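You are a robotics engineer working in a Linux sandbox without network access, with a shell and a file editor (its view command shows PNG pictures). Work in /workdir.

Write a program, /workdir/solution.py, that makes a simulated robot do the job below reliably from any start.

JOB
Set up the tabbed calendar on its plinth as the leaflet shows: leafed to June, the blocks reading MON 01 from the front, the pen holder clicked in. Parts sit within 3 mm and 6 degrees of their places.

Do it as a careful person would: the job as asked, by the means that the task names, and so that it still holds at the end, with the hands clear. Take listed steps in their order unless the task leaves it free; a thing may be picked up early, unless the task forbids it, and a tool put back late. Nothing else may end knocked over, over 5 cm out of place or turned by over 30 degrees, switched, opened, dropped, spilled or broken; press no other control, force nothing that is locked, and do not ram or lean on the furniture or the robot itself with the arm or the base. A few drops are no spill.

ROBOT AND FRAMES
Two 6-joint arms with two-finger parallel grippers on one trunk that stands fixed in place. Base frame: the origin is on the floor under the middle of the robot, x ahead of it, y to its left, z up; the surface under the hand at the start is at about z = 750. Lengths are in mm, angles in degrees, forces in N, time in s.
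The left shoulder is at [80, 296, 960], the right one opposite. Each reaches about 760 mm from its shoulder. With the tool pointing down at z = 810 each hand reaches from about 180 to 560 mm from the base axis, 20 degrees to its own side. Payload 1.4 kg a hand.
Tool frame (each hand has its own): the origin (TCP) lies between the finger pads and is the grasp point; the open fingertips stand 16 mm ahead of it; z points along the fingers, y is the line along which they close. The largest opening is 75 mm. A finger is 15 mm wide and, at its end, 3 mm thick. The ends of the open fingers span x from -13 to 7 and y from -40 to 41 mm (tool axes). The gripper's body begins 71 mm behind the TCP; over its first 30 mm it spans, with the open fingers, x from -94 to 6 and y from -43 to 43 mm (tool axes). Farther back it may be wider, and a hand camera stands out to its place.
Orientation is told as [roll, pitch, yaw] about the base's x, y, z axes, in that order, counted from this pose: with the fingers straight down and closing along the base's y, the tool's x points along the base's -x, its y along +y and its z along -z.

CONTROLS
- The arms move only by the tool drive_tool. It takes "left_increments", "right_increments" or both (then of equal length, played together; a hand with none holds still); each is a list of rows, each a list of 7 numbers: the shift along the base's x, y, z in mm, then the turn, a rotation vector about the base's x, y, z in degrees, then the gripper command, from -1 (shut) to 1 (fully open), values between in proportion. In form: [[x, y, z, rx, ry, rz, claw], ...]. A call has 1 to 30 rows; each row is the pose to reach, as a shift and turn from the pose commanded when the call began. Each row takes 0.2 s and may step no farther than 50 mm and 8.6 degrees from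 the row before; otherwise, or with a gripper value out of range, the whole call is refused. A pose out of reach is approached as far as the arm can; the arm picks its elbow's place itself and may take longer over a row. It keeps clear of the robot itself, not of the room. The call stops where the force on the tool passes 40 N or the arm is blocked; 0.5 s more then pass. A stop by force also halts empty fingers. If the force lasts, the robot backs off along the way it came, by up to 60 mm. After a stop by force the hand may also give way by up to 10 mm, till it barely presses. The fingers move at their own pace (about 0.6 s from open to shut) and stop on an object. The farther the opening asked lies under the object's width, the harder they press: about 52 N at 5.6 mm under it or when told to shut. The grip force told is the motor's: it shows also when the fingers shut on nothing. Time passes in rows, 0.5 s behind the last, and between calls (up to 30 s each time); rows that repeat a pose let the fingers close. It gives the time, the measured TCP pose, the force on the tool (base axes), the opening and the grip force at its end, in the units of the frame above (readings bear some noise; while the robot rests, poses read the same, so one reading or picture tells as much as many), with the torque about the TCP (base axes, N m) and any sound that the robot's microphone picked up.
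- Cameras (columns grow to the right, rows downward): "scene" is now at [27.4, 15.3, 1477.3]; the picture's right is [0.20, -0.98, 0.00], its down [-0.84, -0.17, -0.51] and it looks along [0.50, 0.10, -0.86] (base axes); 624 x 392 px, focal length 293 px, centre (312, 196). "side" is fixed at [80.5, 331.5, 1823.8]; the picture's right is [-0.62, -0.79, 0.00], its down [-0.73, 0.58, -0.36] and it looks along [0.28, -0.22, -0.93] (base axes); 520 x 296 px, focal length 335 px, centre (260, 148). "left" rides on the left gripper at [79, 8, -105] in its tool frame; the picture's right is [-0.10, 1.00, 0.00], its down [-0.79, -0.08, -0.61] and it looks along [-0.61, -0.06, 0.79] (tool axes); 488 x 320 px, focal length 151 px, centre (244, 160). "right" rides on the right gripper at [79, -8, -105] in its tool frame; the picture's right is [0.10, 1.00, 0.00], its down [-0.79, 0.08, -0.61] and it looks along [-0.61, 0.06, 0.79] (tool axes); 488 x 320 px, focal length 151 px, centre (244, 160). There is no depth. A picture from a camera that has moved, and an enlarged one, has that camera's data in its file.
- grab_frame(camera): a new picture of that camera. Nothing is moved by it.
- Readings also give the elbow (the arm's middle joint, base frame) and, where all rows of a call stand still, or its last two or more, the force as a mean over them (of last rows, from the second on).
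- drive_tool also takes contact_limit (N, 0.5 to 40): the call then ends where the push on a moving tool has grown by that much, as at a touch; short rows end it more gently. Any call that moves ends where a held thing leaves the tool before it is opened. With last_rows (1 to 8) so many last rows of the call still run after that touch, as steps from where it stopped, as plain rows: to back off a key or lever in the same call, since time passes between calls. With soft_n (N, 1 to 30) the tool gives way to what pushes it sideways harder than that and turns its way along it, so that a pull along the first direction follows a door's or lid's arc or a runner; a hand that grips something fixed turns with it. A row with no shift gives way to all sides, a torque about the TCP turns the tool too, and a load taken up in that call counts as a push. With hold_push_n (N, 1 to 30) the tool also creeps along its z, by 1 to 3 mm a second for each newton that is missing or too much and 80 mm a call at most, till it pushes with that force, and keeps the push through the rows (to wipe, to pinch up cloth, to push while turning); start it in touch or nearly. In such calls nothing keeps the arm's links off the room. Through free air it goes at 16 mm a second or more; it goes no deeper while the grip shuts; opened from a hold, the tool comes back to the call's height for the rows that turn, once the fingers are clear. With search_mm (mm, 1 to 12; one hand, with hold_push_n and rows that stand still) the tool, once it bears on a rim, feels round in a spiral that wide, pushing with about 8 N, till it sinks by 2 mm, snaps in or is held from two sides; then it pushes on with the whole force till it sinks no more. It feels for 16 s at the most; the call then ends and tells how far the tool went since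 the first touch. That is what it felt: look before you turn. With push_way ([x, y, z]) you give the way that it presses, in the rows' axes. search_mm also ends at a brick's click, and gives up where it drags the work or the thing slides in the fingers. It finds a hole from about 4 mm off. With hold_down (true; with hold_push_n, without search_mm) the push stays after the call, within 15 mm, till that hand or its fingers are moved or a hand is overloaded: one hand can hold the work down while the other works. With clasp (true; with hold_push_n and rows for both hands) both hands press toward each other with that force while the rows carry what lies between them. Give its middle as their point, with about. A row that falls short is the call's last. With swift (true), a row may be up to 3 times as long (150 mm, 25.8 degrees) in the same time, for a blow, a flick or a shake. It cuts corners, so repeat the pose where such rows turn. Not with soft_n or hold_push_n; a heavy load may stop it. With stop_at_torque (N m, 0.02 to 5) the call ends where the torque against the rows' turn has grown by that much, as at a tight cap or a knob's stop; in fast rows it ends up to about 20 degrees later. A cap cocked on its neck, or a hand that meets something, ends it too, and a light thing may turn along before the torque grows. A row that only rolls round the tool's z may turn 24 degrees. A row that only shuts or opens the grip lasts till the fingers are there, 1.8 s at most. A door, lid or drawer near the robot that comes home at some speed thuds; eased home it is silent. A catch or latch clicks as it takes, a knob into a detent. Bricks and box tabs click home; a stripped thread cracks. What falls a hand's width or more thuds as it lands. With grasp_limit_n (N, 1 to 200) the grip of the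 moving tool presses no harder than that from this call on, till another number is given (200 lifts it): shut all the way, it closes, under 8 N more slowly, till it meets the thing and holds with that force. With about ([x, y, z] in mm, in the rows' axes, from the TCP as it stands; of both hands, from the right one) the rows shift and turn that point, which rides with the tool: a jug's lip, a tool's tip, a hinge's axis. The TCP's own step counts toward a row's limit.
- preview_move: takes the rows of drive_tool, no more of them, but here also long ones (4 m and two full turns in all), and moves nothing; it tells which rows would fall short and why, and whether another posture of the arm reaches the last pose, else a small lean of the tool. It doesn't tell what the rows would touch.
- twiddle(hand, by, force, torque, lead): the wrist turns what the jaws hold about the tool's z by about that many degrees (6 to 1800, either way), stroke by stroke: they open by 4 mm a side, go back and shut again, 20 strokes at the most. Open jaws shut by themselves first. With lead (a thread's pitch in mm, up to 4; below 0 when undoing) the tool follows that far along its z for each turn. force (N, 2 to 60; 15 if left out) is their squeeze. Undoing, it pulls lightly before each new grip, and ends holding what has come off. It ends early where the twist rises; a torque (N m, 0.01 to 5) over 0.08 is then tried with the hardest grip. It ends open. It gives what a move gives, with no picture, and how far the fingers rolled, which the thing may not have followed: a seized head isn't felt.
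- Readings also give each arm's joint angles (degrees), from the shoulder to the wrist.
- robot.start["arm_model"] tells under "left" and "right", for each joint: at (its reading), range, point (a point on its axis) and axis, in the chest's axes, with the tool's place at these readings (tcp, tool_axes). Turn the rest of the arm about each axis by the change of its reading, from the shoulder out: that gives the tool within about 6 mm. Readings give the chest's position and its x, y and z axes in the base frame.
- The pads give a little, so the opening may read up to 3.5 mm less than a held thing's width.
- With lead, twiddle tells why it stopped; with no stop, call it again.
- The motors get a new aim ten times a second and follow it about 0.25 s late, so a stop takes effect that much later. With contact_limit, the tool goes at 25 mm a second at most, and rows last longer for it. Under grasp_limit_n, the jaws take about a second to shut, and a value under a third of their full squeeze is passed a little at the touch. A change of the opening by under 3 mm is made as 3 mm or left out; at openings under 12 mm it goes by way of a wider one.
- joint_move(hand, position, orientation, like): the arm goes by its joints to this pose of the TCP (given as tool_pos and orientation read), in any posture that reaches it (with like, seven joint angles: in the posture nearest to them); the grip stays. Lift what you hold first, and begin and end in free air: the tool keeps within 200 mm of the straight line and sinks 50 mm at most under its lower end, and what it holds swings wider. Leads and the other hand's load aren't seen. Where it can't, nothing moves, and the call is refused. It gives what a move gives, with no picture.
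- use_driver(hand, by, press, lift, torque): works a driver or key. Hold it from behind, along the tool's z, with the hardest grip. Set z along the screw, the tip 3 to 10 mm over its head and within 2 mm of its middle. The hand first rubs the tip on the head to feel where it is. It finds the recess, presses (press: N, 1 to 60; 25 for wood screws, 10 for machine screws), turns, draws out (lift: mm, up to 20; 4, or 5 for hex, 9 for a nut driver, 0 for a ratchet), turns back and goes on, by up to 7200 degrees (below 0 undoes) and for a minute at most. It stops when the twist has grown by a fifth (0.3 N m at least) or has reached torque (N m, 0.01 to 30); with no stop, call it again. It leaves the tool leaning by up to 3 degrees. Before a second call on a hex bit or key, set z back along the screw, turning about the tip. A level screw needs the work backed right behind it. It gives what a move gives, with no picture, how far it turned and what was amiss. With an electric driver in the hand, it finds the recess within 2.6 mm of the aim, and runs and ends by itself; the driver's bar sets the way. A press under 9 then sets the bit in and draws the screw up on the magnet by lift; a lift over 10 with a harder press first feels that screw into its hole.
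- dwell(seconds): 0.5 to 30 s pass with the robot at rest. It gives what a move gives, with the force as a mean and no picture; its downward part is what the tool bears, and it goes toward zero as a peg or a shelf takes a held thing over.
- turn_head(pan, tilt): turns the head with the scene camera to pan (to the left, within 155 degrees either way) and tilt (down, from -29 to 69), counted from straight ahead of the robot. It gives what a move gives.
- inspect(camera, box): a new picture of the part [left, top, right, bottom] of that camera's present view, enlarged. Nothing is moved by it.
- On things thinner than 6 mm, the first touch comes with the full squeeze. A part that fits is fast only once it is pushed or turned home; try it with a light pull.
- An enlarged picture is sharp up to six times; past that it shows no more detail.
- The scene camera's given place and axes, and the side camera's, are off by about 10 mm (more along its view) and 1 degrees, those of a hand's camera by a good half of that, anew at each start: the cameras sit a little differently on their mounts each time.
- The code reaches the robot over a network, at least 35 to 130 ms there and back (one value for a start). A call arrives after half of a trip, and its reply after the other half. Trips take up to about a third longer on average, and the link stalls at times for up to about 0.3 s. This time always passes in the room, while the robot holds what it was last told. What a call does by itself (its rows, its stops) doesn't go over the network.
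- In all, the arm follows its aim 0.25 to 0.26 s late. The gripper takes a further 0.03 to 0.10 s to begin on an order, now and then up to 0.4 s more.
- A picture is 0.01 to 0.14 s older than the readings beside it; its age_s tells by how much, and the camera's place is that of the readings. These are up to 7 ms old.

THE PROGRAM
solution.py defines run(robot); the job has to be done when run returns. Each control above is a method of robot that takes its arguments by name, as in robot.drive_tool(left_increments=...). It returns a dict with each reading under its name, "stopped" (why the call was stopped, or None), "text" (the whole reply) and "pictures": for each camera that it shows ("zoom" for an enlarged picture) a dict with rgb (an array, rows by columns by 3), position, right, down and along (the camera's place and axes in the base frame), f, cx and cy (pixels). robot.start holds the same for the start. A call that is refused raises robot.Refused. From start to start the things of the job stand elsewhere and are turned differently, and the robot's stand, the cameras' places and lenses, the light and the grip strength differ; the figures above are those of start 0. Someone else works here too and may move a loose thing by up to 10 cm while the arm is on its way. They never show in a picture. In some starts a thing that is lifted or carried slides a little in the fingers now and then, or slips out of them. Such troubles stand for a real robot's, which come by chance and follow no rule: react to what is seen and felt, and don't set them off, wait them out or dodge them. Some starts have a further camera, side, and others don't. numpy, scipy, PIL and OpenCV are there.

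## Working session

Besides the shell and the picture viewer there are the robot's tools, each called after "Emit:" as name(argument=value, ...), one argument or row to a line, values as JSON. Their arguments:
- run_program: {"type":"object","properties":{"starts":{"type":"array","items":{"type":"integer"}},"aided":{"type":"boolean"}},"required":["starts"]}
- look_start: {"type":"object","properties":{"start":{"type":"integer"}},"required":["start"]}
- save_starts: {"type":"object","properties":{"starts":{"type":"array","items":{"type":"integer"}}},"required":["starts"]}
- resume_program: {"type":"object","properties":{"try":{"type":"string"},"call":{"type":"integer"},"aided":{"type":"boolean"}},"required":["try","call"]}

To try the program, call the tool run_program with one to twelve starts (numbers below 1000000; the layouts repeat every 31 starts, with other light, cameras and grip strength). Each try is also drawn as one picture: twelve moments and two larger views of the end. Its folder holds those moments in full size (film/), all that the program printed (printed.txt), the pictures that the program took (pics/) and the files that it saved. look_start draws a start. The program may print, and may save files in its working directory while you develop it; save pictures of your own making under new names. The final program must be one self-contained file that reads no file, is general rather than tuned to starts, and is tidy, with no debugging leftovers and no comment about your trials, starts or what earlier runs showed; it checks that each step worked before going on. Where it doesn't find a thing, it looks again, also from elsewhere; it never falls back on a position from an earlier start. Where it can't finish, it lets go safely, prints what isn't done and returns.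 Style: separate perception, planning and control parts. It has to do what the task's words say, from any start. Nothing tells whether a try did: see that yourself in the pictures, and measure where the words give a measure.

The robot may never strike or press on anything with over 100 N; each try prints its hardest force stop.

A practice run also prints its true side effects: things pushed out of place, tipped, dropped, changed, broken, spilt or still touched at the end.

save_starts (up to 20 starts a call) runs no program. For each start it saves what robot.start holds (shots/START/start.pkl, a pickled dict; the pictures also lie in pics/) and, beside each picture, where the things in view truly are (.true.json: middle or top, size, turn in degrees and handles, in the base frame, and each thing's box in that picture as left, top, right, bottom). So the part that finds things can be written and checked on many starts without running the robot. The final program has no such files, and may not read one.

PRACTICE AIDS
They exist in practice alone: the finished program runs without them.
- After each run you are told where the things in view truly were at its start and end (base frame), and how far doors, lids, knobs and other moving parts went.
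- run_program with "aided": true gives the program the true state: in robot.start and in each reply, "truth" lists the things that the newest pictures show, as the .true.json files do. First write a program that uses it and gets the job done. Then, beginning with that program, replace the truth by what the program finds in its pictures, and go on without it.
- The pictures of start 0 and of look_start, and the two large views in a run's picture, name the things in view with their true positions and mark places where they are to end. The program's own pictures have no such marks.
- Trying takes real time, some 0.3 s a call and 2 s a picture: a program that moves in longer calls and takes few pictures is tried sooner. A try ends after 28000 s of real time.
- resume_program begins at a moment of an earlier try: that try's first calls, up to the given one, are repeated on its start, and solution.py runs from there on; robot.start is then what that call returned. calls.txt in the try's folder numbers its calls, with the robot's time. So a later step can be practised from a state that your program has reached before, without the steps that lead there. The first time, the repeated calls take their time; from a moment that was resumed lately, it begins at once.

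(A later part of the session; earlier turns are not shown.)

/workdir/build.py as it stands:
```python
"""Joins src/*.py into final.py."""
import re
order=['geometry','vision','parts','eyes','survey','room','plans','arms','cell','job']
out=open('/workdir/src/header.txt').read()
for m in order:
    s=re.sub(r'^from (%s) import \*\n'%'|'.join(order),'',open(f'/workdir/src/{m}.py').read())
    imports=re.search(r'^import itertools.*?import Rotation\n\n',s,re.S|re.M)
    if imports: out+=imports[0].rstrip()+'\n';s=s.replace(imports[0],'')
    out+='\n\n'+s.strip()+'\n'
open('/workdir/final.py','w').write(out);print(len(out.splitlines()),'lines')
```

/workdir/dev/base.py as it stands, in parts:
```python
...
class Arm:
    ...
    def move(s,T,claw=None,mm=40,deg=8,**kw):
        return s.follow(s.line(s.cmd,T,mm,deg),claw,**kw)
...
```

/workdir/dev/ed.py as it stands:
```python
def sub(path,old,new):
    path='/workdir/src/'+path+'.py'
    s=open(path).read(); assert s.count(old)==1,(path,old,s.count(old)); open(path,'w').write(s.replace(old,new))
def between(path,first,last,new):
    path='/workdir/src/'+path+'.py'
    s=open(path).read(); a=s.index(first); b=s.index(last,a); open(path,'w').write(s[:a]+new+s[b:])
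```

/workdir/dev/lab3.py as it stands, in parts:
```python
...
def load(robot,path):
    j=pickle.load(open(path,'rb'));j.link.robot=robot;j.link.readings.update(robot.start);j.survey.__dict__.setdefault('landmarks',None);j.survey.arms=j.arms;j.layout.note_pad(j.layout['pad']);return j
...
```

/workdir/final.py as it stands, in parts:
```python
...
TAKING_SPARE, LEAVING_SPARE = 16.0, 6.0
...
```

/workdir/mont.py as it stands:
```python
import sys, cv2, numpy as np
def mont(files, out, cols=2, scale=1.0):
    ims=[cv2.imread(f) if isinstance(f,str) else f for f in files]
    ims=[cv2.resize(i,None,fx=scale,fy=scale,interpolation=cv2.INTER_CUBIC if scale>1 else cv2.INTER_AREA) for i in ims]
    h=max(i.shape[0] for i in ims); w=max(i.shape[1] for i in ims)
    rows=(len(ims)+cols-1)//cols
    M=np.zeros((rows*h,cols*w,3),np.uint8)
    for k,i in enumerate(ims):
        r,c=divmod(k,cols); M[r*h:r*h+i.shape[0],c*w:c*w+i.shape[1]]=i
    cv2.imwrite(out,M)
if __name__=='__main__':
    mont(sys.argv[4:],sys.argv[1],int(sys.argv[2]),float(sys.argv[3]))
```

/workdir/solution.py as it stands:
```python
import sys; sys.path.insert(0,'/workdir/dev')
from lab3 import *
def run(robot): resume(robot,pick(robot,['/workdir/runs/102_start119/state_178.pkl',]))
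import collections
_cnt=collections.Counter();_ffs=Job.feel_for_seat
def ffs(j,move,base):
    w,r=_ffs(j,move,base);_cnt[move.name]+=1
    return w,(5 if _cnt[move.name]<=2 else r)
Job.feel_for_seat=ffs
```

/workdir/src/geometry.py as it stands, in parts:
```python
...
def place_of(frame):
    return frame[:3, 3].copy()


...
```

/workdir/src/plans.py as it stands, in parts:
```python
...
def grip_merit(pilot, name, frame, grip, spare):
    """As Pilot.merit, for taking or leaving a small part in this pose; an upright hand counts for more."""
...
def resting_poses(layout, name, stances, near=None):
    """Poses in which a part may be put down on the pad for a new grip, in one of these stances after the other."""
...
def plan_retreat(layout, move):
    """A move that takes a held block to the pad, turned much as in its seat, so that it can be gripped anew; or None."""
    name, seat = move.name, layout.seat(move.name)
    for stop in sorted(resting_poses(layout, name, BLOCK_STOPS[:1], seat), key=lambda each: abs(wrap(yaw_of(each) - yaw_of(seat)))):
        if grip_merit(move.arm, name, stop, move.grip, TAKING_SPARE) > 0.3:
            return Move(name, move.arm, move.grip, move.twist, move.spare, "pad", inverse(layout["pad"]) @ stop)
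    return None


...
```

```bash
cd /workdir; cat > /tmp/a.py <<'E'
from lab3 import *
for n in (68,167,243):
    j=pickle.load(open(f'runs/106_start119/state_{n}.pkl','rb'))
    m=j.move;print(m.name,m.misses,m.arm.carries,plan_retreat(j.layout,m))
    seat=j.layout.seat(m.name)
    st=list(resting_poses(j.layout,m.name,BLOCK_STOPS[:1],seat));print(len(st),[place_of(s) for s in st[::12]])
    print([round(grip_merit(m.arm,m.name,s,m.grip,TAKING_SPARE),2) for s in st])
E
./py /tmp/a.py; cat src/room.py | sed -n 95,186p
```

```text
weekday 2 True None
36 [array([ 391.7, -293.2,  770. ]), array([ 311.7, -293.1,  770. ]), array([ 311.6, -333.1,  770. ])]
[np.float64(0.0), -7.65, -7.65, -7.65, -7.65, -7.65, np.float64(-0.0), np.float64(-0.0), np.float64(-0.0), np.float64(-0.0), np.float64(-0.0), np.float64(-0.0), np.float64(0.0), -7.65, -7.65, -7.65, -7.65, -7.65, np.float64(-0.0), np.float64(0.0), np.float64(-0.0), np.float64(-0.4), np.float64(-0.0), np.float64(-0.0), np.float64(-0.0), -7.65, -7.65, -7.65, -7.65, -7.65, np.float64(-0.0), np.float64(-0.0), np.float64(-0.0), np.float64(-0.38), np.float64(-0.0), np.float64(-0.0)]
white 2 True None
36 [array([ 391.7, -293.2,  770. ]), array([ 311.7, -293.1,  770. ]), array([ 311.6, -333.1,  770. ])]
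[-8.32, -8.32, -8.32, np.float64(0.0), np.float64(-0.0), np.float64(-0.0), np.float64(-0.0), np.float64(-0.0), np.float64(-0.0), np.float64(-0.0), -8.32, -8.32, -8.32, -8.32, -8.32, np.float64(0.0), np.float64(-0.0), np.float64(-0.0), np.float64(-0.0), np.float64(-0.0), np.float64(-0.0), np.float64(-0.0), -8.32, -8.32, -8.32, -8.32, -0.05, np.float64(-0.0), np.float64(-0.0), np.float64(-0.0), np.float64(-0.0), np.float64(-0.0), np.float64(0.0), np.float64(0.0), -8.32, -8.32]
red 2 True None
36 [array([ 391.7, -293.2,  770. ]), array([ 391.6, -333.2,  770. ]), array([ 271.7, -293.1,  770. ])]
[np.float64(0.0), -7.65, -7.65, -7.65, -7.65, -7.65, np.float64(-0.0), np.float64(-0.0), np.float64(0.0), np.float64(-0.0), np.float64(-0.0), np.float64(-0.0), np.float64(-0.0), -7.65, -7.65, -7.65, -7.65, -7.65, np.float64(-0.0), np.float64(-0.0), np.float64(-0.0), np.float64(-0.0), np.float64(-0.0), np.float64(-0.0), np.float64(0.0), -7.65, -7.65, -7.65, -7.65, -7.65, np.float64(-0.0), np.float64(0.0), np.float64(-1.63), np.float64(-2.28), np.float64(-1.44), np.float64(-0.0)]
        tool, arm = self.arm_balls(joints)
        fingers = self.tool_balls(self.hand.opening if opening is None else opening)
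        balls = np.r_[moved_balls(tool, fingers), arm[5:]]
        gaps = self.room.gaps(balls, ignore)
        gaps.update(TRUNK.gaps(moved_balls(self.hand.chain.forward(joints) @ inverse(tool), balls)))
        gaps["upper arm"] = gap_between(arm[:5], balls[:len(fingers)]) - 8
        if "other arm" not in ignore:
            gaps["other arm"] = gap_between(self.other.balls(), balls[::-3]) - 10
        return gaps

    def balls(self):
        """A rough cover of the whole arm as it stands."""
        tool, arm = self.arm_balls(self.hand.joints)
        return np.r_[arm, moved_balls(tool, self.tool_balls(self.hand.opening)[::-4])]

    def clearance(self, joints, opening=None, ignore=()):
        return min(self.gaps(joints, opening, ignore).values())

    def merit(self, poses, opening=None, ignore=(), spare=12.0, gap=15.0):
        """How well the arm can take these poses: 1 with all the joint range and room asked for, under 0 if not."""
        joints, worst = None, 1.0
        for goal in poses:
            joints = self.hand.joints_for(goal, joints)
            if joints is None:
                return -9.0
            worst = min(worst, (self.hand.chain.room(joints) - 3) / spare,
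                        (self.clearance(joints, opening, ignore) - 2) / gap)
            if worst < 0:
                break
        return worst

    def best(self, options, poses_of=lambda goal: [goal], **terms):
        """The first of the options with full merit, else the one with the most; None if none will do."""
        chosen, most = None, 0.0
        for option in options:
            merit = self.merit(poses_of(option), **terms)
            if merit > most:
                chosen, most = option, merit
            if most >= 1:
                break
        return chosen

    def viewpoint(self, target, eyes):
        """A free pose with the camera at one of these places, and the target just clear of the fingers."""
        options = []
        for eye in eyes:
            cameras = [pose(axes_from(target - eye, 0.01 * X - Z) @ rz(roll) @ rx(-26), eye) for roll in range(0, 360, 15)]
            options += sorted((camera @ inverse(self.camera.mount) for camera in cameras), key=self.hand.room_at)[:-7:-1]
        return self.best(options, spare=15, gap=28)

    def stretch_is_clear(self, start, end, needs, ignore):
        """Whether a straight joint move keeps a gap that grows from what is needed at its ends."""
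        count = int(np.abs(end - start).max() / 3) + 2
        for share in sorted(np.linspace(0, 1, count + 1)[1:-1], key=lambda each: abs(each - 0.5)):
            need = min(needs[0] + 2 * share * count, needs[1] + 2 * (1 - share) * count, 22)
            if self.clearance(start + (end - start) * share, ignore=ignore) < need:
                return False
        return True

    def route(self, goal, ignore=()):
        """Joint angles to pass through on a free way to this pose, or None."""
        start = self.hand.joints
        end = self.hand.joints_for(goal, start)
        if end is None:
            return None
        first, last = (min(self.clearance(joints, ignore=ignore), 22) - 4 for joints in (start, end))
        if self.stretch_is_clear(start, end, (first, last), ignore):
            return [end]
        for stops in self.detours(start, end):
            knots, needs = [start, *stops, end], [first] + [22] * len(stops) + [last]
            if all(self.clearance(stop, ignore=ignore) > 22 for stop in stops) \
                    and all(self.stretch_is_clear(*knots[k:k + 2], needs[k:k + 2], ignore) for k in range(len(stops) + 1)):
                return knots[1:]
        return None

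    def detours(self, start, end):
        """Lists of stops between two postures, the shorter ways first."""
        chain = self.hand.chain
        for size in np.linspace(0.2, 1.2, 11):
            for count in (1, 2) * 12:
                stops = []
                for share in [self.chance.uniform(0.1, 1)] if count == 1 else [0.1, self.chance.uniform(0.85, 1)]:
                    joints = start + (end - start) * share
                    tool = chain.forward(joints)
                    away = size * (self.chance.normal([-50, 0, 140], 60) - 60 * tool[:3, 2])
                    stops.append(chain.within_range(chain.solve(shifted(tool, away), joints)[0], 6))
                yield stops

    def go(self, goal, pace=1.0, ignore=()):
        """Takes the hand to this pose through free air. Tells whether it got there."""
        stops = None if goal is None else self.route(goal, ignore)
        return stops is not None and self.hand.follow(self.hand.path_over(stops, pace))
```

```bash
cd /workdir; sed -n 60,95p src/room.py; cat src/cell.py; head -20 src/geometry.py
```

```text
                gaps[name] = min(gaps.get(name, np.inf), (apart - balls[:, 3]).min())
        return gaps


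TRUNK = Room()
TRUNK.put("robot", np.eye(4), ([-200, -433, 791], [188, 433, 855]), ([-100, -50, 0], [50, 50, 1600]),
          ([7, 247, 850], [113, 353, 1003]), ([7, -353, 850], [113, -247, 1003]))


class Pilot:
    """Plans one arm's moves so that it, and what it holds, keep clear of the room and the other arm."""

    def __init__(self, hand, camera, room):
        self.hand, self.camera, self.room = hand, camera, room
        self.other = None
        self.load = np.zeros((0, 4))
        self.chance = np.random.default_rng(0)

    def tool_balls(self, opening):
        eye = place_of(self.camera.mount)
        finger = FINGER_BALLS + [0, opening / 2, 0, 0]
        return np.r_[self.load, finger, finger * [1, -1, 1, 1], PALM_BALLS,
                     rod_balls([-15, 0, -125], eye, 9, 8), [[*eye, 19]] * 3]

    def arm_balls(self, joints):
        """The tool's pose, and balls that cover the arm down to its wrist."""
        tool, points, axes = self.hand.chain.links(joints + self.hand.offsets[:6])
        elbow, wrist, heel = points[2], points[3], transform(tool, [-44, 0, -166])
        outward = unit(points[4] - heel)
        balls = np.r_[rod_balls(points[1], elbow, 45, 5), rod_balls(elbow, wrist, 44, 7),
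                      rod_balls(wrist, wrist + 70 * outward, 36, 3), rod_balls(heel, heel + 72 * outward, 34, 4)]
        shift = self.hand.offsets[6:]
        return shifted(tool, shift), balls + [*shift, 0]

    def gaps(self, joints, opening=None, ignore=()):
        tool, arm = self.arm_balls(joints)
from plans import *
# ======================================================================
# Control: the robot at its desk
# ======================================================================


class Trouble(Exception):
    """A step did not work."""


def need(condition, what):
    if not condition:
        raise Trouble(what)


class Arm(Pilot):
    """A hand with its camera and its planner."""

    def __init__(self, link, name, room):
        hand = Hand(link, name)
        super().__init__(hand, HandCamera(hand), room)
        self.name, self.side = name, 1 if name == "left" else -1
        self.rest = pose(TOOL_DOWN, [250, self.side * 490, 1010])
        self.calibrated, self.width = False, 0.0

    def park(self):
        """Takes the hand out of the head's view; what it carries keeps its tilt."""
        if len(self.load):
            ways = itertools.product((0, 30, -30, 60, -60), (400, 340, 460), self.side * np.array([420, 340, 260]), (1020, 980))
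            return self.go(self.best(pose(rz(yaw) @ self.hand.pose[:3, :3], place) for yaw, *place in ways), pace=0.6)
        return self.parked or self.go(self.rest)

    @property
    def parked(self):
        return length(difference(self.rest, self.hand.pose)) < 25

    def sight(self, model, guess, least, slack=0.0, hidden=()):
        """As Camera.sight, for a part that may have moved by slack (mm)."""
        doubt = self.hand.doubt_at(place_of(guess)) + slack * np.array([1, 1, 0.3, 0.1, 0.1, 0.4])
        return self.camera.sight(model, guess, doubt, least, hidden)

    def close_in(self, grip, before, within=1.0):
        """Comes to rest exactly on the pose before a grip, then goes straight on to the grip."""
        hand = self.hand
        need(hand.glide(before, pace=0.6), f"the {self.name} hand was held up")
        hand.settle(before, within=np.multiply(within, FINE), tries=4)
        need(hand.glide(grip, pace=0.3), f"the {self.name} hand was held up")
        hand.settle(grip, within=np.multiply(1.5 * within, FINE), tries=2)

    def holds(self, width, leeway=2.5):
        return abs(self.hand.opening - width) < leeway

    def carry(self, balls):
        self.load, self.width = balls, self.hand.opening

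    @property
    def carries(self):
        """Whether what the hand took is still between its fingers."""
        return len(self.load) > 0 and self.holds(self.width)

    def back_off(self):
        """Frees a hand that carries nothing from whatever it touches."""
        hand = self.hand
        if not self.carries and not self.parked:
            self.let_go(hand.opening + 14 if hand.claw == -1 and hand.opening > 1.5 else hand.opening)
        self.load = self.load if self.carries else self.load[:0]

    def put_down(self, spots):
        """Lets go of the load just over the spot where it can be brought lowest."""
        for height, spot in itertools.product(range(10, 260, 10), spots):
            goal = pose(self.hand.pose, spot + height * Z)
            if self.merit([goal], spare=1, gap=1) > 0 and self.go(goal, pace=0.5):
                return self.let_go(self.hand.opening + 25)

    def let_go(self, opening, back=50.0):
        self.hand.relax()
        self.hand.open_to(opening)
        self.load = self.load[:0]
        self.hand.glide(self.hand.pose @ offset(z=-back), pace=0.5)

    def telling_pose(self, target):
        """Of some free poses that show the target, the one that tells most about the joints' offsets."""
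        options = []
        for _ in range(60):
            yaw, pitch, roll = self.chance.uniform([-15, 10, -85], [85, 55, 85]) * [-self.side, -1, 1]
            goal = self.camera.aimed(rz(yaw) @ ry(pitch) @ rz(roll) @ TOOL_DOWN, target, self.chance.uniform(260, 320))
            if self.merit([goal], spare=14, gap=55) >= 1:
                spread = self.hand.spread_at(self.hand.joints_for(goal), place_of(goal))
                travel = np.abs(self.hand.joints_for(goal) - self.hand.joints).max()
                options.append((np.linalg.slogdet(spread)[1] - travel / 250, goal))
        return max(options, key=lambda option: option[0])[1] if options else None

    def calibrate(self, plinth, hidden=()):
        """Learns the camera's mount and the joints' offsets by looking at the plinth from several sides."""
        self.hand.forget_offsets()
        measured, looks = self.camera.measure_mount(), 0
        for _ in range(10):
            goal = self.telling_pose(place_of(plinth))
            if goal is not None and self.go(goal):
                measured = measured or self.camera.measure_mount()
                seen = self.sight(EDGES["plinth"], plinth, 0.65, hidden=hidden)
                if measured and seen is not None:
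                    self.hand.learn_offsets(seen, plinth)
                    looks += 1
            if looks == 5:
                break
        need(looks >= 3, f"the {self.name} hand could not see the plinth")
# ======================================================================
# Geometry: poses are 4 x 4 matrices, lengths are mm, angles are degrees
# ======================================================================
import contextlib
import itertools
from functools import partial

import cv2
import numpy as np
from scipy.linalg import eigh
from scipy.spatial.distance import cdist
from scipy.spatial.transform import Rotation

X, Y, Z = np.eye(3)
TOOL_DOWN = np.diag([-1.0, 1.0, -1.0])


def unit(v):
    v = np.asarray(v, float)
    return v / np.maximum(np.linalg.norm(v, axis=-1, keepdims=True), 1e-12)
```

```bash
cd /workdir; cat > /tmp/e.py <<'E'
from ed import *
sub('geometry',"import contextlib\n","import contextlib\nimport copy\n")
sub('room','''    def tool_balls(self, opening):''','''    def empty_handed(self):
        """This planner as it will be once the load is put down."""
        twin = copy.copy(self)
        twin.load = self.load[:0]
        return twin

    def tool_balls(self, opening):''')
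sub('plans',"grip_merit(move.arm, name, stop, move.grip, TAKING_SPARE) > 0.3","grip_merit(move.arm.empty_handed(), name, stop, move.grip, LEAVING_SPARE) > 0.3")
E
./py /tmp/e.py; sed -i 's/round(grip_merit(m.arm,/round(grip_merit(m.arm.empty_handed(),/' /tmp/a.py; ./py /tmp/a.py | cut -c1-200; python3 build.py; head -24 final.py; tail -8 solution.py
```

```text
weekday 2 True <plans.Move object at 0x7ff22550f9d0>
36 [array([ 391.7, -293.2,  770. ]), array([ 311.7, -293.1,  770. ]), array([ 311.6, -333.1,  770. ])]
[0.64, -7.65, -7.65, -7.65, -7.65, -7.65, np.float64(0.41), 0.85, 0.85, 0.85, 0.85, 0.85, 0.55, -7.65, -7.65, -7.65, -7.65, -7.65, 0.33, 0.85, np.float64(0.25), np.float64(-0.4), np.float64(0.45), 0.8
white 2 True <plans.Move object at 0x7ff23e1ad350>
36 [array([ 391.7, -293.2,  770. ]), array([ 311.7, -293.1,  770. ]), array([ 311.6, -333.1,  770. ])]
[-8.32, -8.32, -8.32, 0.91, np.float64(0.67), 0.92, np.float64(0.83), 0.92, 0.92, 0.92, -8.32, -8.32, -8.32, -8.32, -8.32, 0.87, 0.92, 0.92, np.float64(0.54), 0.92, 0.92, 0.92, -8.32, -8.32, -8.32, -8
red 2 True <plans.Move object at 0x7ff23e367e30>
36 [array([ 391.7, -293.2,  770. ]), array([ 391.6, -333.2,  770. ]), array([ 271.7, -293.1,  770. ])]
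[0.64, -7.65, -7.65, -7.65, -7.65, -7.65, np.float64(0.41), 0.85, 0.85, 0.85, 0.85, 0.85, 0.36, -7.65, -7.65, -7.65, -7.65, -7.65, 0.77, 0.85, 0.85, 0.85, 0.85, 0.85, 0.48, -7.65, -7.65, -7.65, -7.65,
2926 lines
"""Sets up the tabbed desk calendar: stands it on its plinth, leafs it to June, sets the blocks to MON 01,
clicks the pen holder in and puts the pen into it.

Perception fits edge models of the parts to the pictures. Planning picks grips and free routes.
Control moves the soft arms exactly, and repeats each step till a look shows that it is done.
"""
import itertools
from functools import partial

import cv2
import numpy as np
from scipy.linalg import eigh
from scipy.spatial.distance import cdist
from scipy.spatial.transform import Rotation


# ======================================================================
# Geometry: poses are 4 x 4 matrices, lengths are mm, angles are degrees
# ======================================================================
import contextlib
import copy
X, Y, Z = np.eye(3)
TOOL_DOWN = np.diag([-1.0, 1.0, -1.0])

from lab3 import *
def run(robot): resume(robot,pick(robot,['/workdir/runs/102_start119/state_178.pkl',]))
import collections
_cnt=collections.Counter();_ffs=Job.feel_for_seat
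def ffs(j,move,base):
    w,r=_ffs(j,move,base);_cnt[move.name]+=1
    return w,(5 if _cnt[move.name]<=2 else r)
Job.feel_for_seat=ffs
```

```bash
cd /workdir; sed -i 's/\^import itertools\.\*?import Rotation/^import contextlib.*?import Rotation/' build.py; python3 build.py; head -26 final.py
```

```text
2926 lines
"""Sets up the tabbed desk calendar: stands it on its plinth, leafs it to June, sets the blocks to MON 01,
clicks the pen holder in and puts the pen into it.

Perception fits edge models of the parts to the pictures. Planning picks grips and free routes.
Control moves the soft arms exactly, and repeats each step till a look shows that it is done.
"""
import contextlib
import copy
import itertools
from functools import partial

import cv2
import numpy as np
from scipy.linalg import eigh
from scipy.spatial.distance import cdist
from scipy.spatial.transform import Rotation


# ======================================================================
# Geometry: poses are 4 x 4 matrices, lengths are mm, angles are degrees
# ======================================================================
X, Y, Z = np.eye(3)
TOOL_DOWN = np.diag([-1.0, 1.0, -1.0])


def unit(v):
```

Emit:
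resume_program(
  try="102_start119",
  call=178,
  aided=true,
)

```text
start 119: the program ran to its end; ended at 862 s after 530 calls; force stops 0; side effects: none; picture: runs/107_start119/film.png
truly, at the start (base frame, mm): calendar plinth middle [415.0, -30.0, 764.0], turned -89.0 degrees; date cube middle [560.0, -293.0, 768.0], turned 9.0 degrees; tabbed calendar middle [378.0, 307.0, 794.0], turned -89.0 degrees; weekday block middle [346.0, -299.0, 770.0], turned 4.0 degrees; date cube middle [427.0, -371.0, 770.0], turned -18.0 degrees; desk pen middle [489.0, -322.0, 827.0], turned -89.0 degrees; pen holder middle [489.0, -264.0, 807.0], turned -89.0 degrees; back board middle [367.0, 307.0, 792.0], turned to -0.0 degrees (shut 0.0, open 28.0); tabbed february leaf middle [387.0, 309.0, 798.0], turned to -0.0 degrees (shut 0.0, open 329.0); tabbed april leaf middle [387.0, 309.0, 798.0], turned to -0.0 degrees (shut 0.0, open 329.0); tabbed june leaf middle [388.0, 309.0, 797.0], turned to -0.0 degrees (shut 0.0, open 329.0); tabbed august leaf middle [388.0, 309.0, 797.0], turned to -0.0 degrees (shut 0.0, open 329.0); tabbed january leaf middle [387.0, 305.0, 798.0], turned to -0.0 degrees (shut 0.0, open 329.0); tabbed october leaf middle [388.0, 309.0, 796.0], turned to -0.0 degrees (shut 0.0, open 329.0); tabbed march leaf middle [387.0, 305.0, 798.0], turned to -0.0 degrees (shut 0.0, open 329.0); tabbed december leaf middle [389.0, 309.0, 796.0], turned to -0.0 degrees (shut 0.0, open 329.0)
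truly, at the end (base frame, mm): calendar plinth middle [414.0, -30.0, 764.0], turned -89.0 degrees; date cube middle [352.0, -8.0, 782.0], turned -89.0 degrees; tabbed calendar middle [426.0, -11.0, 855.0], turned -90.0 degrees; weekday block middle [351.0, 49.0, 782.0], turned -89.0 degrees; date cube middle [352.0, -49.0, 782.0], turned -89.0 degrees; desk pen middle [365.0, -166.0, 846.0], turned -33.0 degrees; pen holder middle [363.0, -165.0, 791.0], turned -18.0 degrees; memo block middle [391.0, 310.0, 773.0], turned -96.0 degrees; pen middle [390.0, -660.0, 755.0], turned -10.0 degrees; pen middle [350.0, -705.0, 755.0], turned 5.0 degrees; drilled block middle [489.0, -293.0, 772.0], turned -91.0 degrees; highlighter middle [370.0, -755.0, 759.0], turned -4.0 degrees
truly, parts that move: back board turns from 0 (shut) to 28 (open) degrees: -0 at the start, -0 to 28 on the way, 28 at the end; tabbed february leaf turns from 0 (shut) to 329 (open) degrees: -0 at the start, -0 to 329.4 on the way, 329.2 at the end; tabbed april leaf turns from 0 (shut) to 329 (open) degrees: -0 at the start, -0 to 329.4 on the way, 329.2 at the end; tabbed june leaf turns from 0 (shut) to 329 (open) degrees: -0 at the start, -0 to -0 on the way, -0 at the end; tabbed august leaf turns from 0 (shut) to 329 (open) degrees: -0 at the start, -0 to -0 on the way, -0 at the end; tabbed january leaf turns from 0 (shut) to 329 (open) degrees: -0 at the start, -0 to 329.4 on the way, 329.2 at the end; tabbed october leaf turns from 0 (shut) to 329 (open) degrees: -0 at the start, -0 to -0 on the way, -0 at the end; tabbed march leaf turns from 0 (shut) to 329 (open) degrees: -0 at the start, -0 to 329.4 on the way, 329.2 at the end
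Trouble: the weekday block did not sink into its pocket.
Trouble: the weekday block did not sink into its pocket.
Trouble: the white cube did not sink into its pocket.
Trouble: the white cube did not sink into its pocket.
Trouble: the red cube did not sink into its pocket.
Trouble: the red cube did not sink into its pocket.
Trouble: the desk pen missed its holder.
Trouble: the desk pen is not to be seen in the hand.
Trouble: the desk pen is out of reach.
[]
```

```bash
cd /workdir; grep '^##' runs/107_start119/log.txt | cut -c1-110 | sed -n 6,44p
```

```text
## is_seated_weekday False [347.4  -8.7 -12.5  -0.4  -1.6  93.6] call 12 t 261.6 cale[-0.2  1.  -0.8] -1/76
## hover weekday right true-believed [ 0.7  0.9 -0.4] tilt 11 10 toolz [ 0.1  0.6 -0.8] grip [ 0.2  2.  -1.1  
## TROUBLE seat_weekday the weekday block did not sink into its pocket call 46 t 306.1 [0.0, 60.9]
## is_seated_weekday False [347.5  -8.6 -12.5  -0.4  -1.6  93.6] call 52 t 315.5 cale[-0.2  1.  -0.8] -1/76
## hover weekday right true-believed [ 1.1  1.7 -0. ] tilt 11 9 toolz [-0.1  0.6 -0.8] grip [ 0.3  2.1 -0.8  1
## TROUBLE seat_weekday the weekday block did not sink into its pocket call 72 t 340.6 [0.0, 60.9]
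## is_seated_weekday False [347.2  -8.8 -12.5  -0.4  -1.6  93.6] call 78 t 349.0 cale[-1.2  1.  -0.8] -1/76
## seat_weekday None  call 91 t 363.2 
## is_seated_weekday False [332.3  43.7 -12.6   1.4   1.5   0.9] call 94 t 365.7 cale[-1.2  1.  -0.8] -1/76
## hover weekday right true-believed [0.6 0.8 1.3] tilt 8 9 toolz [-0.2  0.1 -1. ] grip [-0.  -0.  -1.8  0.  -
## seat_weekday None  call 125 t 401.5 
## is_seated_weekday True [ 0.2 -1.4 -0.2 -3.1 -2.3 -1.1] call 129 t 409.1 cale[-0.2  1.  -0.8] -1/76 bloc[-0.
## is_seated_white False [285.8 204.  -12.6  -9.2   9.1  96.2] call 131 t 409.1 cale[-0.2  1.  -0.8] -1/76 blo
## hover white right true-believed [-1.8 -0.4 -3. ] tilt 10 12 toolz [-0.1  0.7 -0.7] grip [ 0.  -5.8 -0.4  4.
## TROUBLE seat_white the white cube did not sink into its pocket call 157 t 451.7 [0.0, 29.2]
## is_seated_white False [285.8 203.9 -12.6  -9.2   9.1  96.2] call 163 t 459.8 cale[-1.2  1.  -0.8] -1/76 blo
## hover white right true-believed [-1.4 -0.2 -2.3] tilt 9 11 toolz [-0.1  0.7 -0.7] grip [ 0.  -5.8 -0.3  4.7
## TROUBLE seat_white the white cube did not sink into its pocket call 175 t 478.2 [0.0, 29.2]
## is_seated_white False [285.8 203.8 -12.6  -9.2   9.1  96.2] call 181 t 486.4 cale[-1.2  1.  -0.8] -1/76 blo
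## seat_white None  call 196 t 502.9 
## is_seated_white False [275.2  45.9 -12.3   0.4  -0.5  -0.4] call 199 t 505.7 cale[-1.2  1.  -0.8] -1/76 blo
## hover white right true-believed [0.8 1.2 1.6] tilt 13 12 toolz [-0.1  0.1 -1. ] grip [-0.2 -0.2  0.4  0.  -
## seat_white None  call 234 t 544.1 
## is_seated_white True [-0.1 -0.7  0.1 -0.3  0.3 -0.1] call 238 t 549.5 cube[ 0.6  0.8 -0.3] 0/0 cale[-0.2  1
## is_seated_red False [322.3  71.1 -12.5   0.1  -2.   70.6] call 240 t 549.5 cube[ 0.6  0.8 -0.3] 0/0 cale[-0
## hover red right true-believed [-0.6  1.4 -0.2] tilt 14 12 toolz [-0.1  0.7 -0.7] grip [-0.   2.3 -1.1  2.7 
## TROUBLE seat_red the red cube did not sink into its pocket call 268 t 584.9 [0.0, 29.2]
## is_seated_red False [322.3  71.1 -12.5   0.1  -2.   70.6] call 274 t 593.1 cube[-0.4  0.8 -0.3] 0/0 cale[-1
## hover red right true-believed [-0.2  1.1 -3. ] tilt 11 12 toolz [-0.1  0.4 -0.9] grip [ 0.   2.2 -1.1  2.6 
## TROUBLE seat_red the red cube did not sink into its pocket call 296 t 617.7 [0.0, 28.9]
## is_seated_red False [322.3  70.9 -12.5   0.1  -2.   70.6] call 302 t 624.9 cube[-0.4  0.8 -0.3] 0/0 cale[-1
## seat_red None  call 312 t 636.3 
## is_seated_red False [234.1  44.3 -12.3   1.4  -1.4  -0.1] call 315 t 638.8 cube[-0.4  0.8 -0.3] 0/0 cale[-1
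## hover red right true-believed [-0.2  0.6 -1.1] tilt 12 12 toolz [-0.1  0.1 -1. ] grip [-0.4  0.  -1.6  0.  
## seat_red None  call 339 t 667.9 
## is_seated_red True [-0.  -0.5  0.1  0.4 -1.2 -0.5] call 342 t 672.6 cube[-0.4  0.8 -0.3] 0/0 cale[-1.2  1. 
## is_seated_holder False [ 99.9 124.9  16.1  -0.2   0.4  -0. ] call 345 t 672.6 cube[-0.4  0.8 -0.3] 0/0 cale
## hover holder right true-believed [2.3 1.2 0.2] tilt 16 15 toolz [-0.2  0.2 -1. ] grip [-0.5 -0.   0.  -0.1 
## touched true-believed [ 1.   0.4 -0.3] shift [-0.   0.1 -0.1] call 370
```

```bash
cd /workdir; awk '/is_seated_pen/{p=1} p' runs/107_start119/log.txt | cut -c1-170 | sed 's/ cube\[.*//' | head -90; ls runs/107_start119 | grep trouble | tail -8
```

```text
## is_seated_pen False [158.1 126.7 -18.8   1.3   1.4  -0.6] call 419 t 753.1
 [110] sight_base 1.0 28 [-3.2 -3.8 -2.  -0.2 -0.   0.1] wk 1.0
 [111] sight_socketed_pen 0.86 38 [-0.4  1.2  0.2  1.1 -0.  -0. ] wk 0.8
 [112] measure_grip 0.79 23 [-0.4  0.2 -4.  -0.1  0.7  0. ] wk 0.68
 [113] measure_grip 0.75 21 [ 0.1  0.  -0.4  0.1  0.   0. ] wk 0.57
 [114] sight_plinth_past_pen 0.69 84 [-2.5 -4.7 -0.8  0.4  0.1  0.4] wk 0.65
 [115] sight_plinth_past_pen 0.8 84 [-0.1  0.5 -0.1  0.1  0.  -0. ] wk 0.77
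## hover pen right true-believed [ 1.5 -1.  -2.4] tilt 1 0 toolz [ 0.  0. -1.] grip [-1.4 -0.2 -4.5 -0.  -0.7  0. ] call 442
 [116] measure_grip 0.45 14 [ 0.2 -0.   0.4  0.1  0.2  0. ] wk 0.38
 [117] measure_grip 0.63 29 [ -4.   -0.1   9.6  -0.3 -19.7  -0.1] wk 0.55
## TROUBLE seat_pen the desk pen missed its holder call 448 t 786.2 [0.0, 8.8]
 [120] sight_large_plinth 0.68 46 [ 0.  0. -0.  0. -0.  0.] wk 0.53
## is_seated_pen False [158.1 126.6 -18.8   1.3   1.4  -0.6] call 453 t 790.6
 [121] measure_grip 0.19 11 [-0.3 -0.6 -2.5 -0.   0.8 -0. ] wk 0.06
 [122] measure_grip 0.43 21 [-5.3 -0.3  4.1  0.9  2.1  0.2] wk 0.31
## TROUBLE seat_pen the desk pen is not to be seen in the hand call 456 t 793.7 [0.0, 8.8]
 [125] sight_large_plinth 0.71 48 [-0. -0. -0.  0. -0. -0.] wk 0.57
  HALT right stopped in row 1 (right hand): the held thing left the tool; the commanded pose is now the measured one  [-6.9 11.7 96.6 69.8 72.3 97.7]
 [126] sight_large_rack 0.97 55 [-1.  -0.3 -0.2  0.  -0.  -1.2] wk 0.93
 [127] sight_socketed_pen 0.12 6 [-0.  -0.1  0.   0.3  0.2 -0. ] wk 0.03
 [128] sight_large_plinth 0.75 51 [ 0. -0. -0.  0. -0. -0.] wk 0.63
 [129] sight_socketed_pen 0.17 8 [-0.1 -0.1 -0.  -2.5 -0.9  0. ] wk 0.1
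 [130] <genexpr>_pen 0.24 13 [ 0.8 -1.   0.  -0.2 -0.  -0.1] wk 0.16
 [131] <genexpr>_pen 0.24 13 [-1.  -0.   0.  -0.2 -0.  -1.3] wk 0.17
 [132] <genexpr>_pen 0.28 14 [-1.3 -0.  -0.  -0.   0.  -0.3] wk 0.17
 [133] <genexpr>_pen 0.25 13 [ 0.4  4.4 -0.   0.4  0.  -4.6] wk 0.1
 [134] <genexpr>_pen 0.58 30 [-4.1 -0.1 -0.1  0.3 -0.1 -4.8] wk 0.49
 [135] <genexpr>_pen 0.39 20 [-0.3  2.5  0.  -0.2  0.1 -1. ] wk 0.37
 [136] <genexpr>_pen 0.96 47 [ 1.1  0.6 -0.1  1.3 -0.4  0.3] wk 0.9
 [137] <genexpr>_pen 0.96 47 [-0.5 -0.1 -0.1  1.3 -0.4  4.8] wk 0.9
## is_seated_pen False [ 77.4  45.6 -19.1 121.  -15.6 118.1] call 469 t 803.1
## TROUBLE seat_pen the desk pen is out of reach call 469 t 803.1 [0.0, 0.0]
 [140] sight_large_plinth 0.69 47 [-0.  0. -0.  0. -0.  0.] wk 0.55
 [141] sight_large_rack 0.99 56 [ 0.  -0.  -0.2  0.  -0.  -0. ] wk 0.98
 [142] sight_socketed_pen 0.05 2 [ 0.1  0.1 -0.  -0.3  0.1  0. ] wk 0.0
 [143] sight_large_plinth 0.71 48 [ 0. -0. -0.  0. -0. -0.] wk 0.57
 [144] sight_socketed_pen 0.16 7 [-0.1  0.  -0.  -2.4 -0.9  0. ] wk 0.09
 [145] <genexpr>_pen 0.8 39 [-0.1  0.1 -0.   0.1 -0.   0.3] wk 0.68
## is_seated_pen False [ 77.4  45.5 -19.1 121.2 -15.3 118.2] call 481 t 811.3
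 [146] <genexpr>_pen 0.93 59 [-5.9 -0.  -4.4  0.2 -0.7 -0.8] wk 0.86
 [147] measure_grip 0.56 23 [-0.4  0.5 -2.   0.   0.3 -0. ] wk 0.3
 [148] measure_grip 0.84 31 [-2.6  0.9  1.1 -0.3 -2.6  0.3] wk 0.67
 [149] measure_grip 0.79 29 [-0.  -0.2  0.1 -0.  -0.   0. ] wk 0.6
 [150] sight_plinth_past_pen 0.77 48 [ 1.1 -2.4  0.4 -0.4 -0.2  0.2] wk 0.72
 [151] sight_plinth_past_pen 0.73 62 [-0.6  0.5  0.  -0.2  0.1 -0.1] wk 0.67
## hover pen right true-believed [-0.2  1.1 -1.3] tilt 1 0 toolz [ 0.5  0.5 -0.7] grip [ 1.7 -0.  -0.4 -0.4  2.6  0. ] call 503
 [152] measure_grip 0.53 20 [-0.  -0.2  0.2  0.   0.1 -0. ] wk 0.3
 [153] measure_grip 0.78 29 [-1.9 -0.1  3.7  0.1 -0.2 -0.1] wk 0.74
## seat_pen None  call 512 t 853.6 
 [154] sight_large_plinth 0.71 45 [-0.  0. -0.  0. -0. -0.] wk 0.59
 [155] sight_large_plinth 0.69 44 [-0. -0. -0.  0. -0.  0.] wk 0.57
 [156] sight_socketed_pen 0.85 35 [ 0.7 -0.6  0.1  0.3  1.8 -0. ] wk 0.77
## is_seated_pen True [ 0.6  0.7  0.1 -1.8  0.3 -0. ] call 516 t 858.1
 [157] inspect_calendar 0.9 64 [ 1.5  0.4  0.3  0.2  1.3 -0.5] wk 0.86
 [158] inspect_calendar 0.79 49 [ 0.  0. -0.  0. -0.  0.] wk 0.72
## shows_june True [-0.8  0.4 -0. ] m5 call 517 t 858.1
 [159] inspect_calendar 0.9 64 [ 1.5  0.4  0.3  0.2  1.3 -0.5] wk 0.86
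 [160] inspect_calendar 0.78 48 [ 0.  0. -0.  0. -0.  0.] wk 0.7
   in_grooves True [-1.3 -0.9  0.2 -1.3 -2.1 -0.2 -0.6 -1.5 -1.9]
## calendar_is_centred True [-0.8  0.4 -0. ] m5 call 518 t 858.1
 [161] sight_large_plinth 0.67 43 [-0. -0. -0.  0. -0. -0.] wk 0.55
 [162] sight_block_weekday 0.7 29 [ 1.3  0.3  0.2 -0.2 -3.5  0.2] wk 0.67
## is_seated_weekday True [ 0.2 -1.3 -0.3 -3.3 -2.9 -1.4] call 520 t 858.1
 [163] sight_large_plinth 0.69 44 [ 0. -0. -0.  0. -0.  0.] wk 0.57
 [164] sight_block_white 0.94 30 [-0.  -0.1  0.1 -0.3  0.  -0.2] wk 0.91
## is_seated_white True [-0.1 -0.7  0.2 -0.4 -0.1 -0.3] call 522 t 858.1
 [165] sight_large_plinth 0.67 42 [-0. -0. -0.  0. -0. -0.] wk 0.55
 [166] sight_block_red 0.84 27 [-0.   0.1  0.1  0.3  0.  -0. ] wk 0.77
## is_seated_red True [-0.1 -0.5  0.1  0.4 -0.9 -0.5] call 524 t 858.1
 [167] sight_large_plinth 0.69 43 [ 0.  0. -0.  0. -0.  0.] wk 0.57
 [168] sight_large_plinth 0.67 42 [-0. -0.  0.  0. -0. -0.] wk 0.55
 [169] sight_socketed_holder 0.77 50 [ 0.1 -0.   0.1  0.2 -0.6 -0. ] wk 0.71
## is_seated_holder True [ 0.   0.1  0.1  0.6  0.2 -0. ] call 527 t 858.1
 [170] sight_large_plinth 0.7 45 [ 0.  0. -0.  0. -0.  0.] wk 0.59
 [171] sight_large_plinth 0.67 42 [-0. -0. -0.  0. -0.  0.] wk 0.55
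 [172] sight_socketed_pen 0.85 34 [ 0.6 -0.7  0.1  0.3  1.8 -0. ] wk 0.77
## is_seated_pen True [ 0.6  0.6  0.1 -1.8  0.3 -0. ] call 530 t 858.1
dbg_079_trouble_right.jpg
dbg_080_trouble_head.jpg
dbg_118_trouble_right.jpg
dbg_119_trouble_head.jpg
dbg_123_trouble_right.jpg
dbg_124_trouble_head.jpg
dbg_138_trouble_right.jpg
dbg_139_trouble_head.jpg
```

```bash
cd /workdir; ./tr 107_start119 436 470 | cut -c1-200; cd runs/107_start119; ls dbg_11* dbg_12*; python3 ../../mont.py /tmp/m.png 3 0.7 dbg_116* dbg_118* dbg_119* dbg_121* dbg_122* dbg_139*
```

```text
436 773.7 r 1 bring/glide [360.5, -160.3, 921.3] [0.3, -1.2, -73.2] w 8.8 53.0 F [1.4, 0.6, -0.1] 
437 774.5 r 1 settle/settle [358.4, -160.6, 920.0] [-0.1, -1.3, -73.1] w 8.8 53.1 F [-0.2, 0.6, -0.3] 
438 775.4 r 1 settle/settle [358.6, -160.0, 920.4] [-0.1, -1.3, -73.9] w 8.8 53.6 F [1.8, 0.3, -1.2] 
439 776.2 r 1 settle/settle [358.9, -160.7, 919.9] [0.0, -1.3, -73.5] w 8.8 52.8 F [-1.0, -0.1, -0.1] 
440 777.1 r 1 settle/settle [358.6, -159.7, 920.4] [0.0, -1.4, -73.5] w 8.8 52.6 F [1.1, -0.9, -0.8] 
441 777.9 r 1 settle/settle [358.6, -160.7, 920.5] [-0.1, -1.3, -73.6] w 8.8 52.8 F [-0.6, 0.5, -2.6] 
442 778.8 r 1 settle/settle [359.8, -160.0, 920.3] [0.3, -1.3, -73.3] w 8.8 52.8 F [2.1, 0.5, 0.7] 
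 settled True [-0.7 -0.3 0.6 -0. 0.3 -0. ]
443 780.7 r 6 put_in_holder/glide [360.0, -165.6, 905.1] [-0.4, -1.3, -73.1] w 8.8 52.8 F [-0.1, 0.2, 1.2] 
444 781.5 r 1 settle/settle [360.9, -164.8, 909.1] [0.4, -1.5, -73.9] w 8.8 53.1 F [2.1, -0.1, -0.3] 
 settled True [-0.3 -0.4 -1.6 0.1 0.4 0.6]
445 783.4 r 6 put_in_holder/glide [361.1, -164.0, 891.8] [0.1, -1.2, -73.3] w 8.8 53.2 F [0.6, 0.4, 1.7] 
447 784.9 r 1 lift_off/relax [361.3, -163.1, 891.9] [0.1, -1.3, -73.7] w 8.8 52.8 F [-0.5, -0.3, -0.4] 
448 786.2 r 3 lift_off/glide [362.0, -162.2, 928.5] [0.5, -1.3, -74.1] w 8.8 52.8 F [0.2, -0.4, -2.8] 
451 789.1 r 9 park/go [346.5, -328.0, 980.7] [0.7, -1.8, -104.2] w 8.8 52.4 F [2.5, -0.4, 0.8] 
453 790.6 r 2 park/go [348.2, -331.1, 979.4] [0.9, -1.9, -104.2] w 8.8 53.1 F [-0.6, 0.5, 0.0] 
454 792.8 r 8 carry_to/go [373.6, -189.1, 945.4] [-0.3, 17.6, -73.9] w 8.8 53.0 F [-1.3, -0.3, -0.1] 
455 793.7 r 1 settle/settle [370.8, -188.5, 946.2] [-0.8, 18.1, -73.8] w 8.8 52.8 F [0.8, -0.9, -0.6] 
 settled True [-0.1 0.7 0.6 -0. -0.4 -0.1]
459 797.2 r 8 park/go [406.6, -249.5, 979.4] [-0.5, 17.8, -104.4] w 1.7 0.0 F [0.8, 0.0, -0.9] thud
461 797.9 r 2 park/go [406.7, -249.4, 979.4] [-0.5, 17.8, -104.4] w 0.0 40.3 F [0.4, 1.1, -1.4] stopped in row 1 (right hand): the held thing left the tool; the commanded
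469 803.1 r 2 park/go [403.0, -249.3, 977.9] [-0.6, 17.8, -103.8] w 0.0 40.6 F [3.6, 0.7, 1.2] 
dbg_116_measure_grip.jpg
dbg_118_trouble_right.jpg
dbg_119_trouble_head.jpg
dbg_121_measure_grip.jpg
dbg_122_measure_grip.jpg
dbg_123_trouble_right.jpg
dbg_124_trouble_head.jpg
dbg_127_sight_socketed_pen.jpg
dbg_129_sight_socketed_pen.jpg
```

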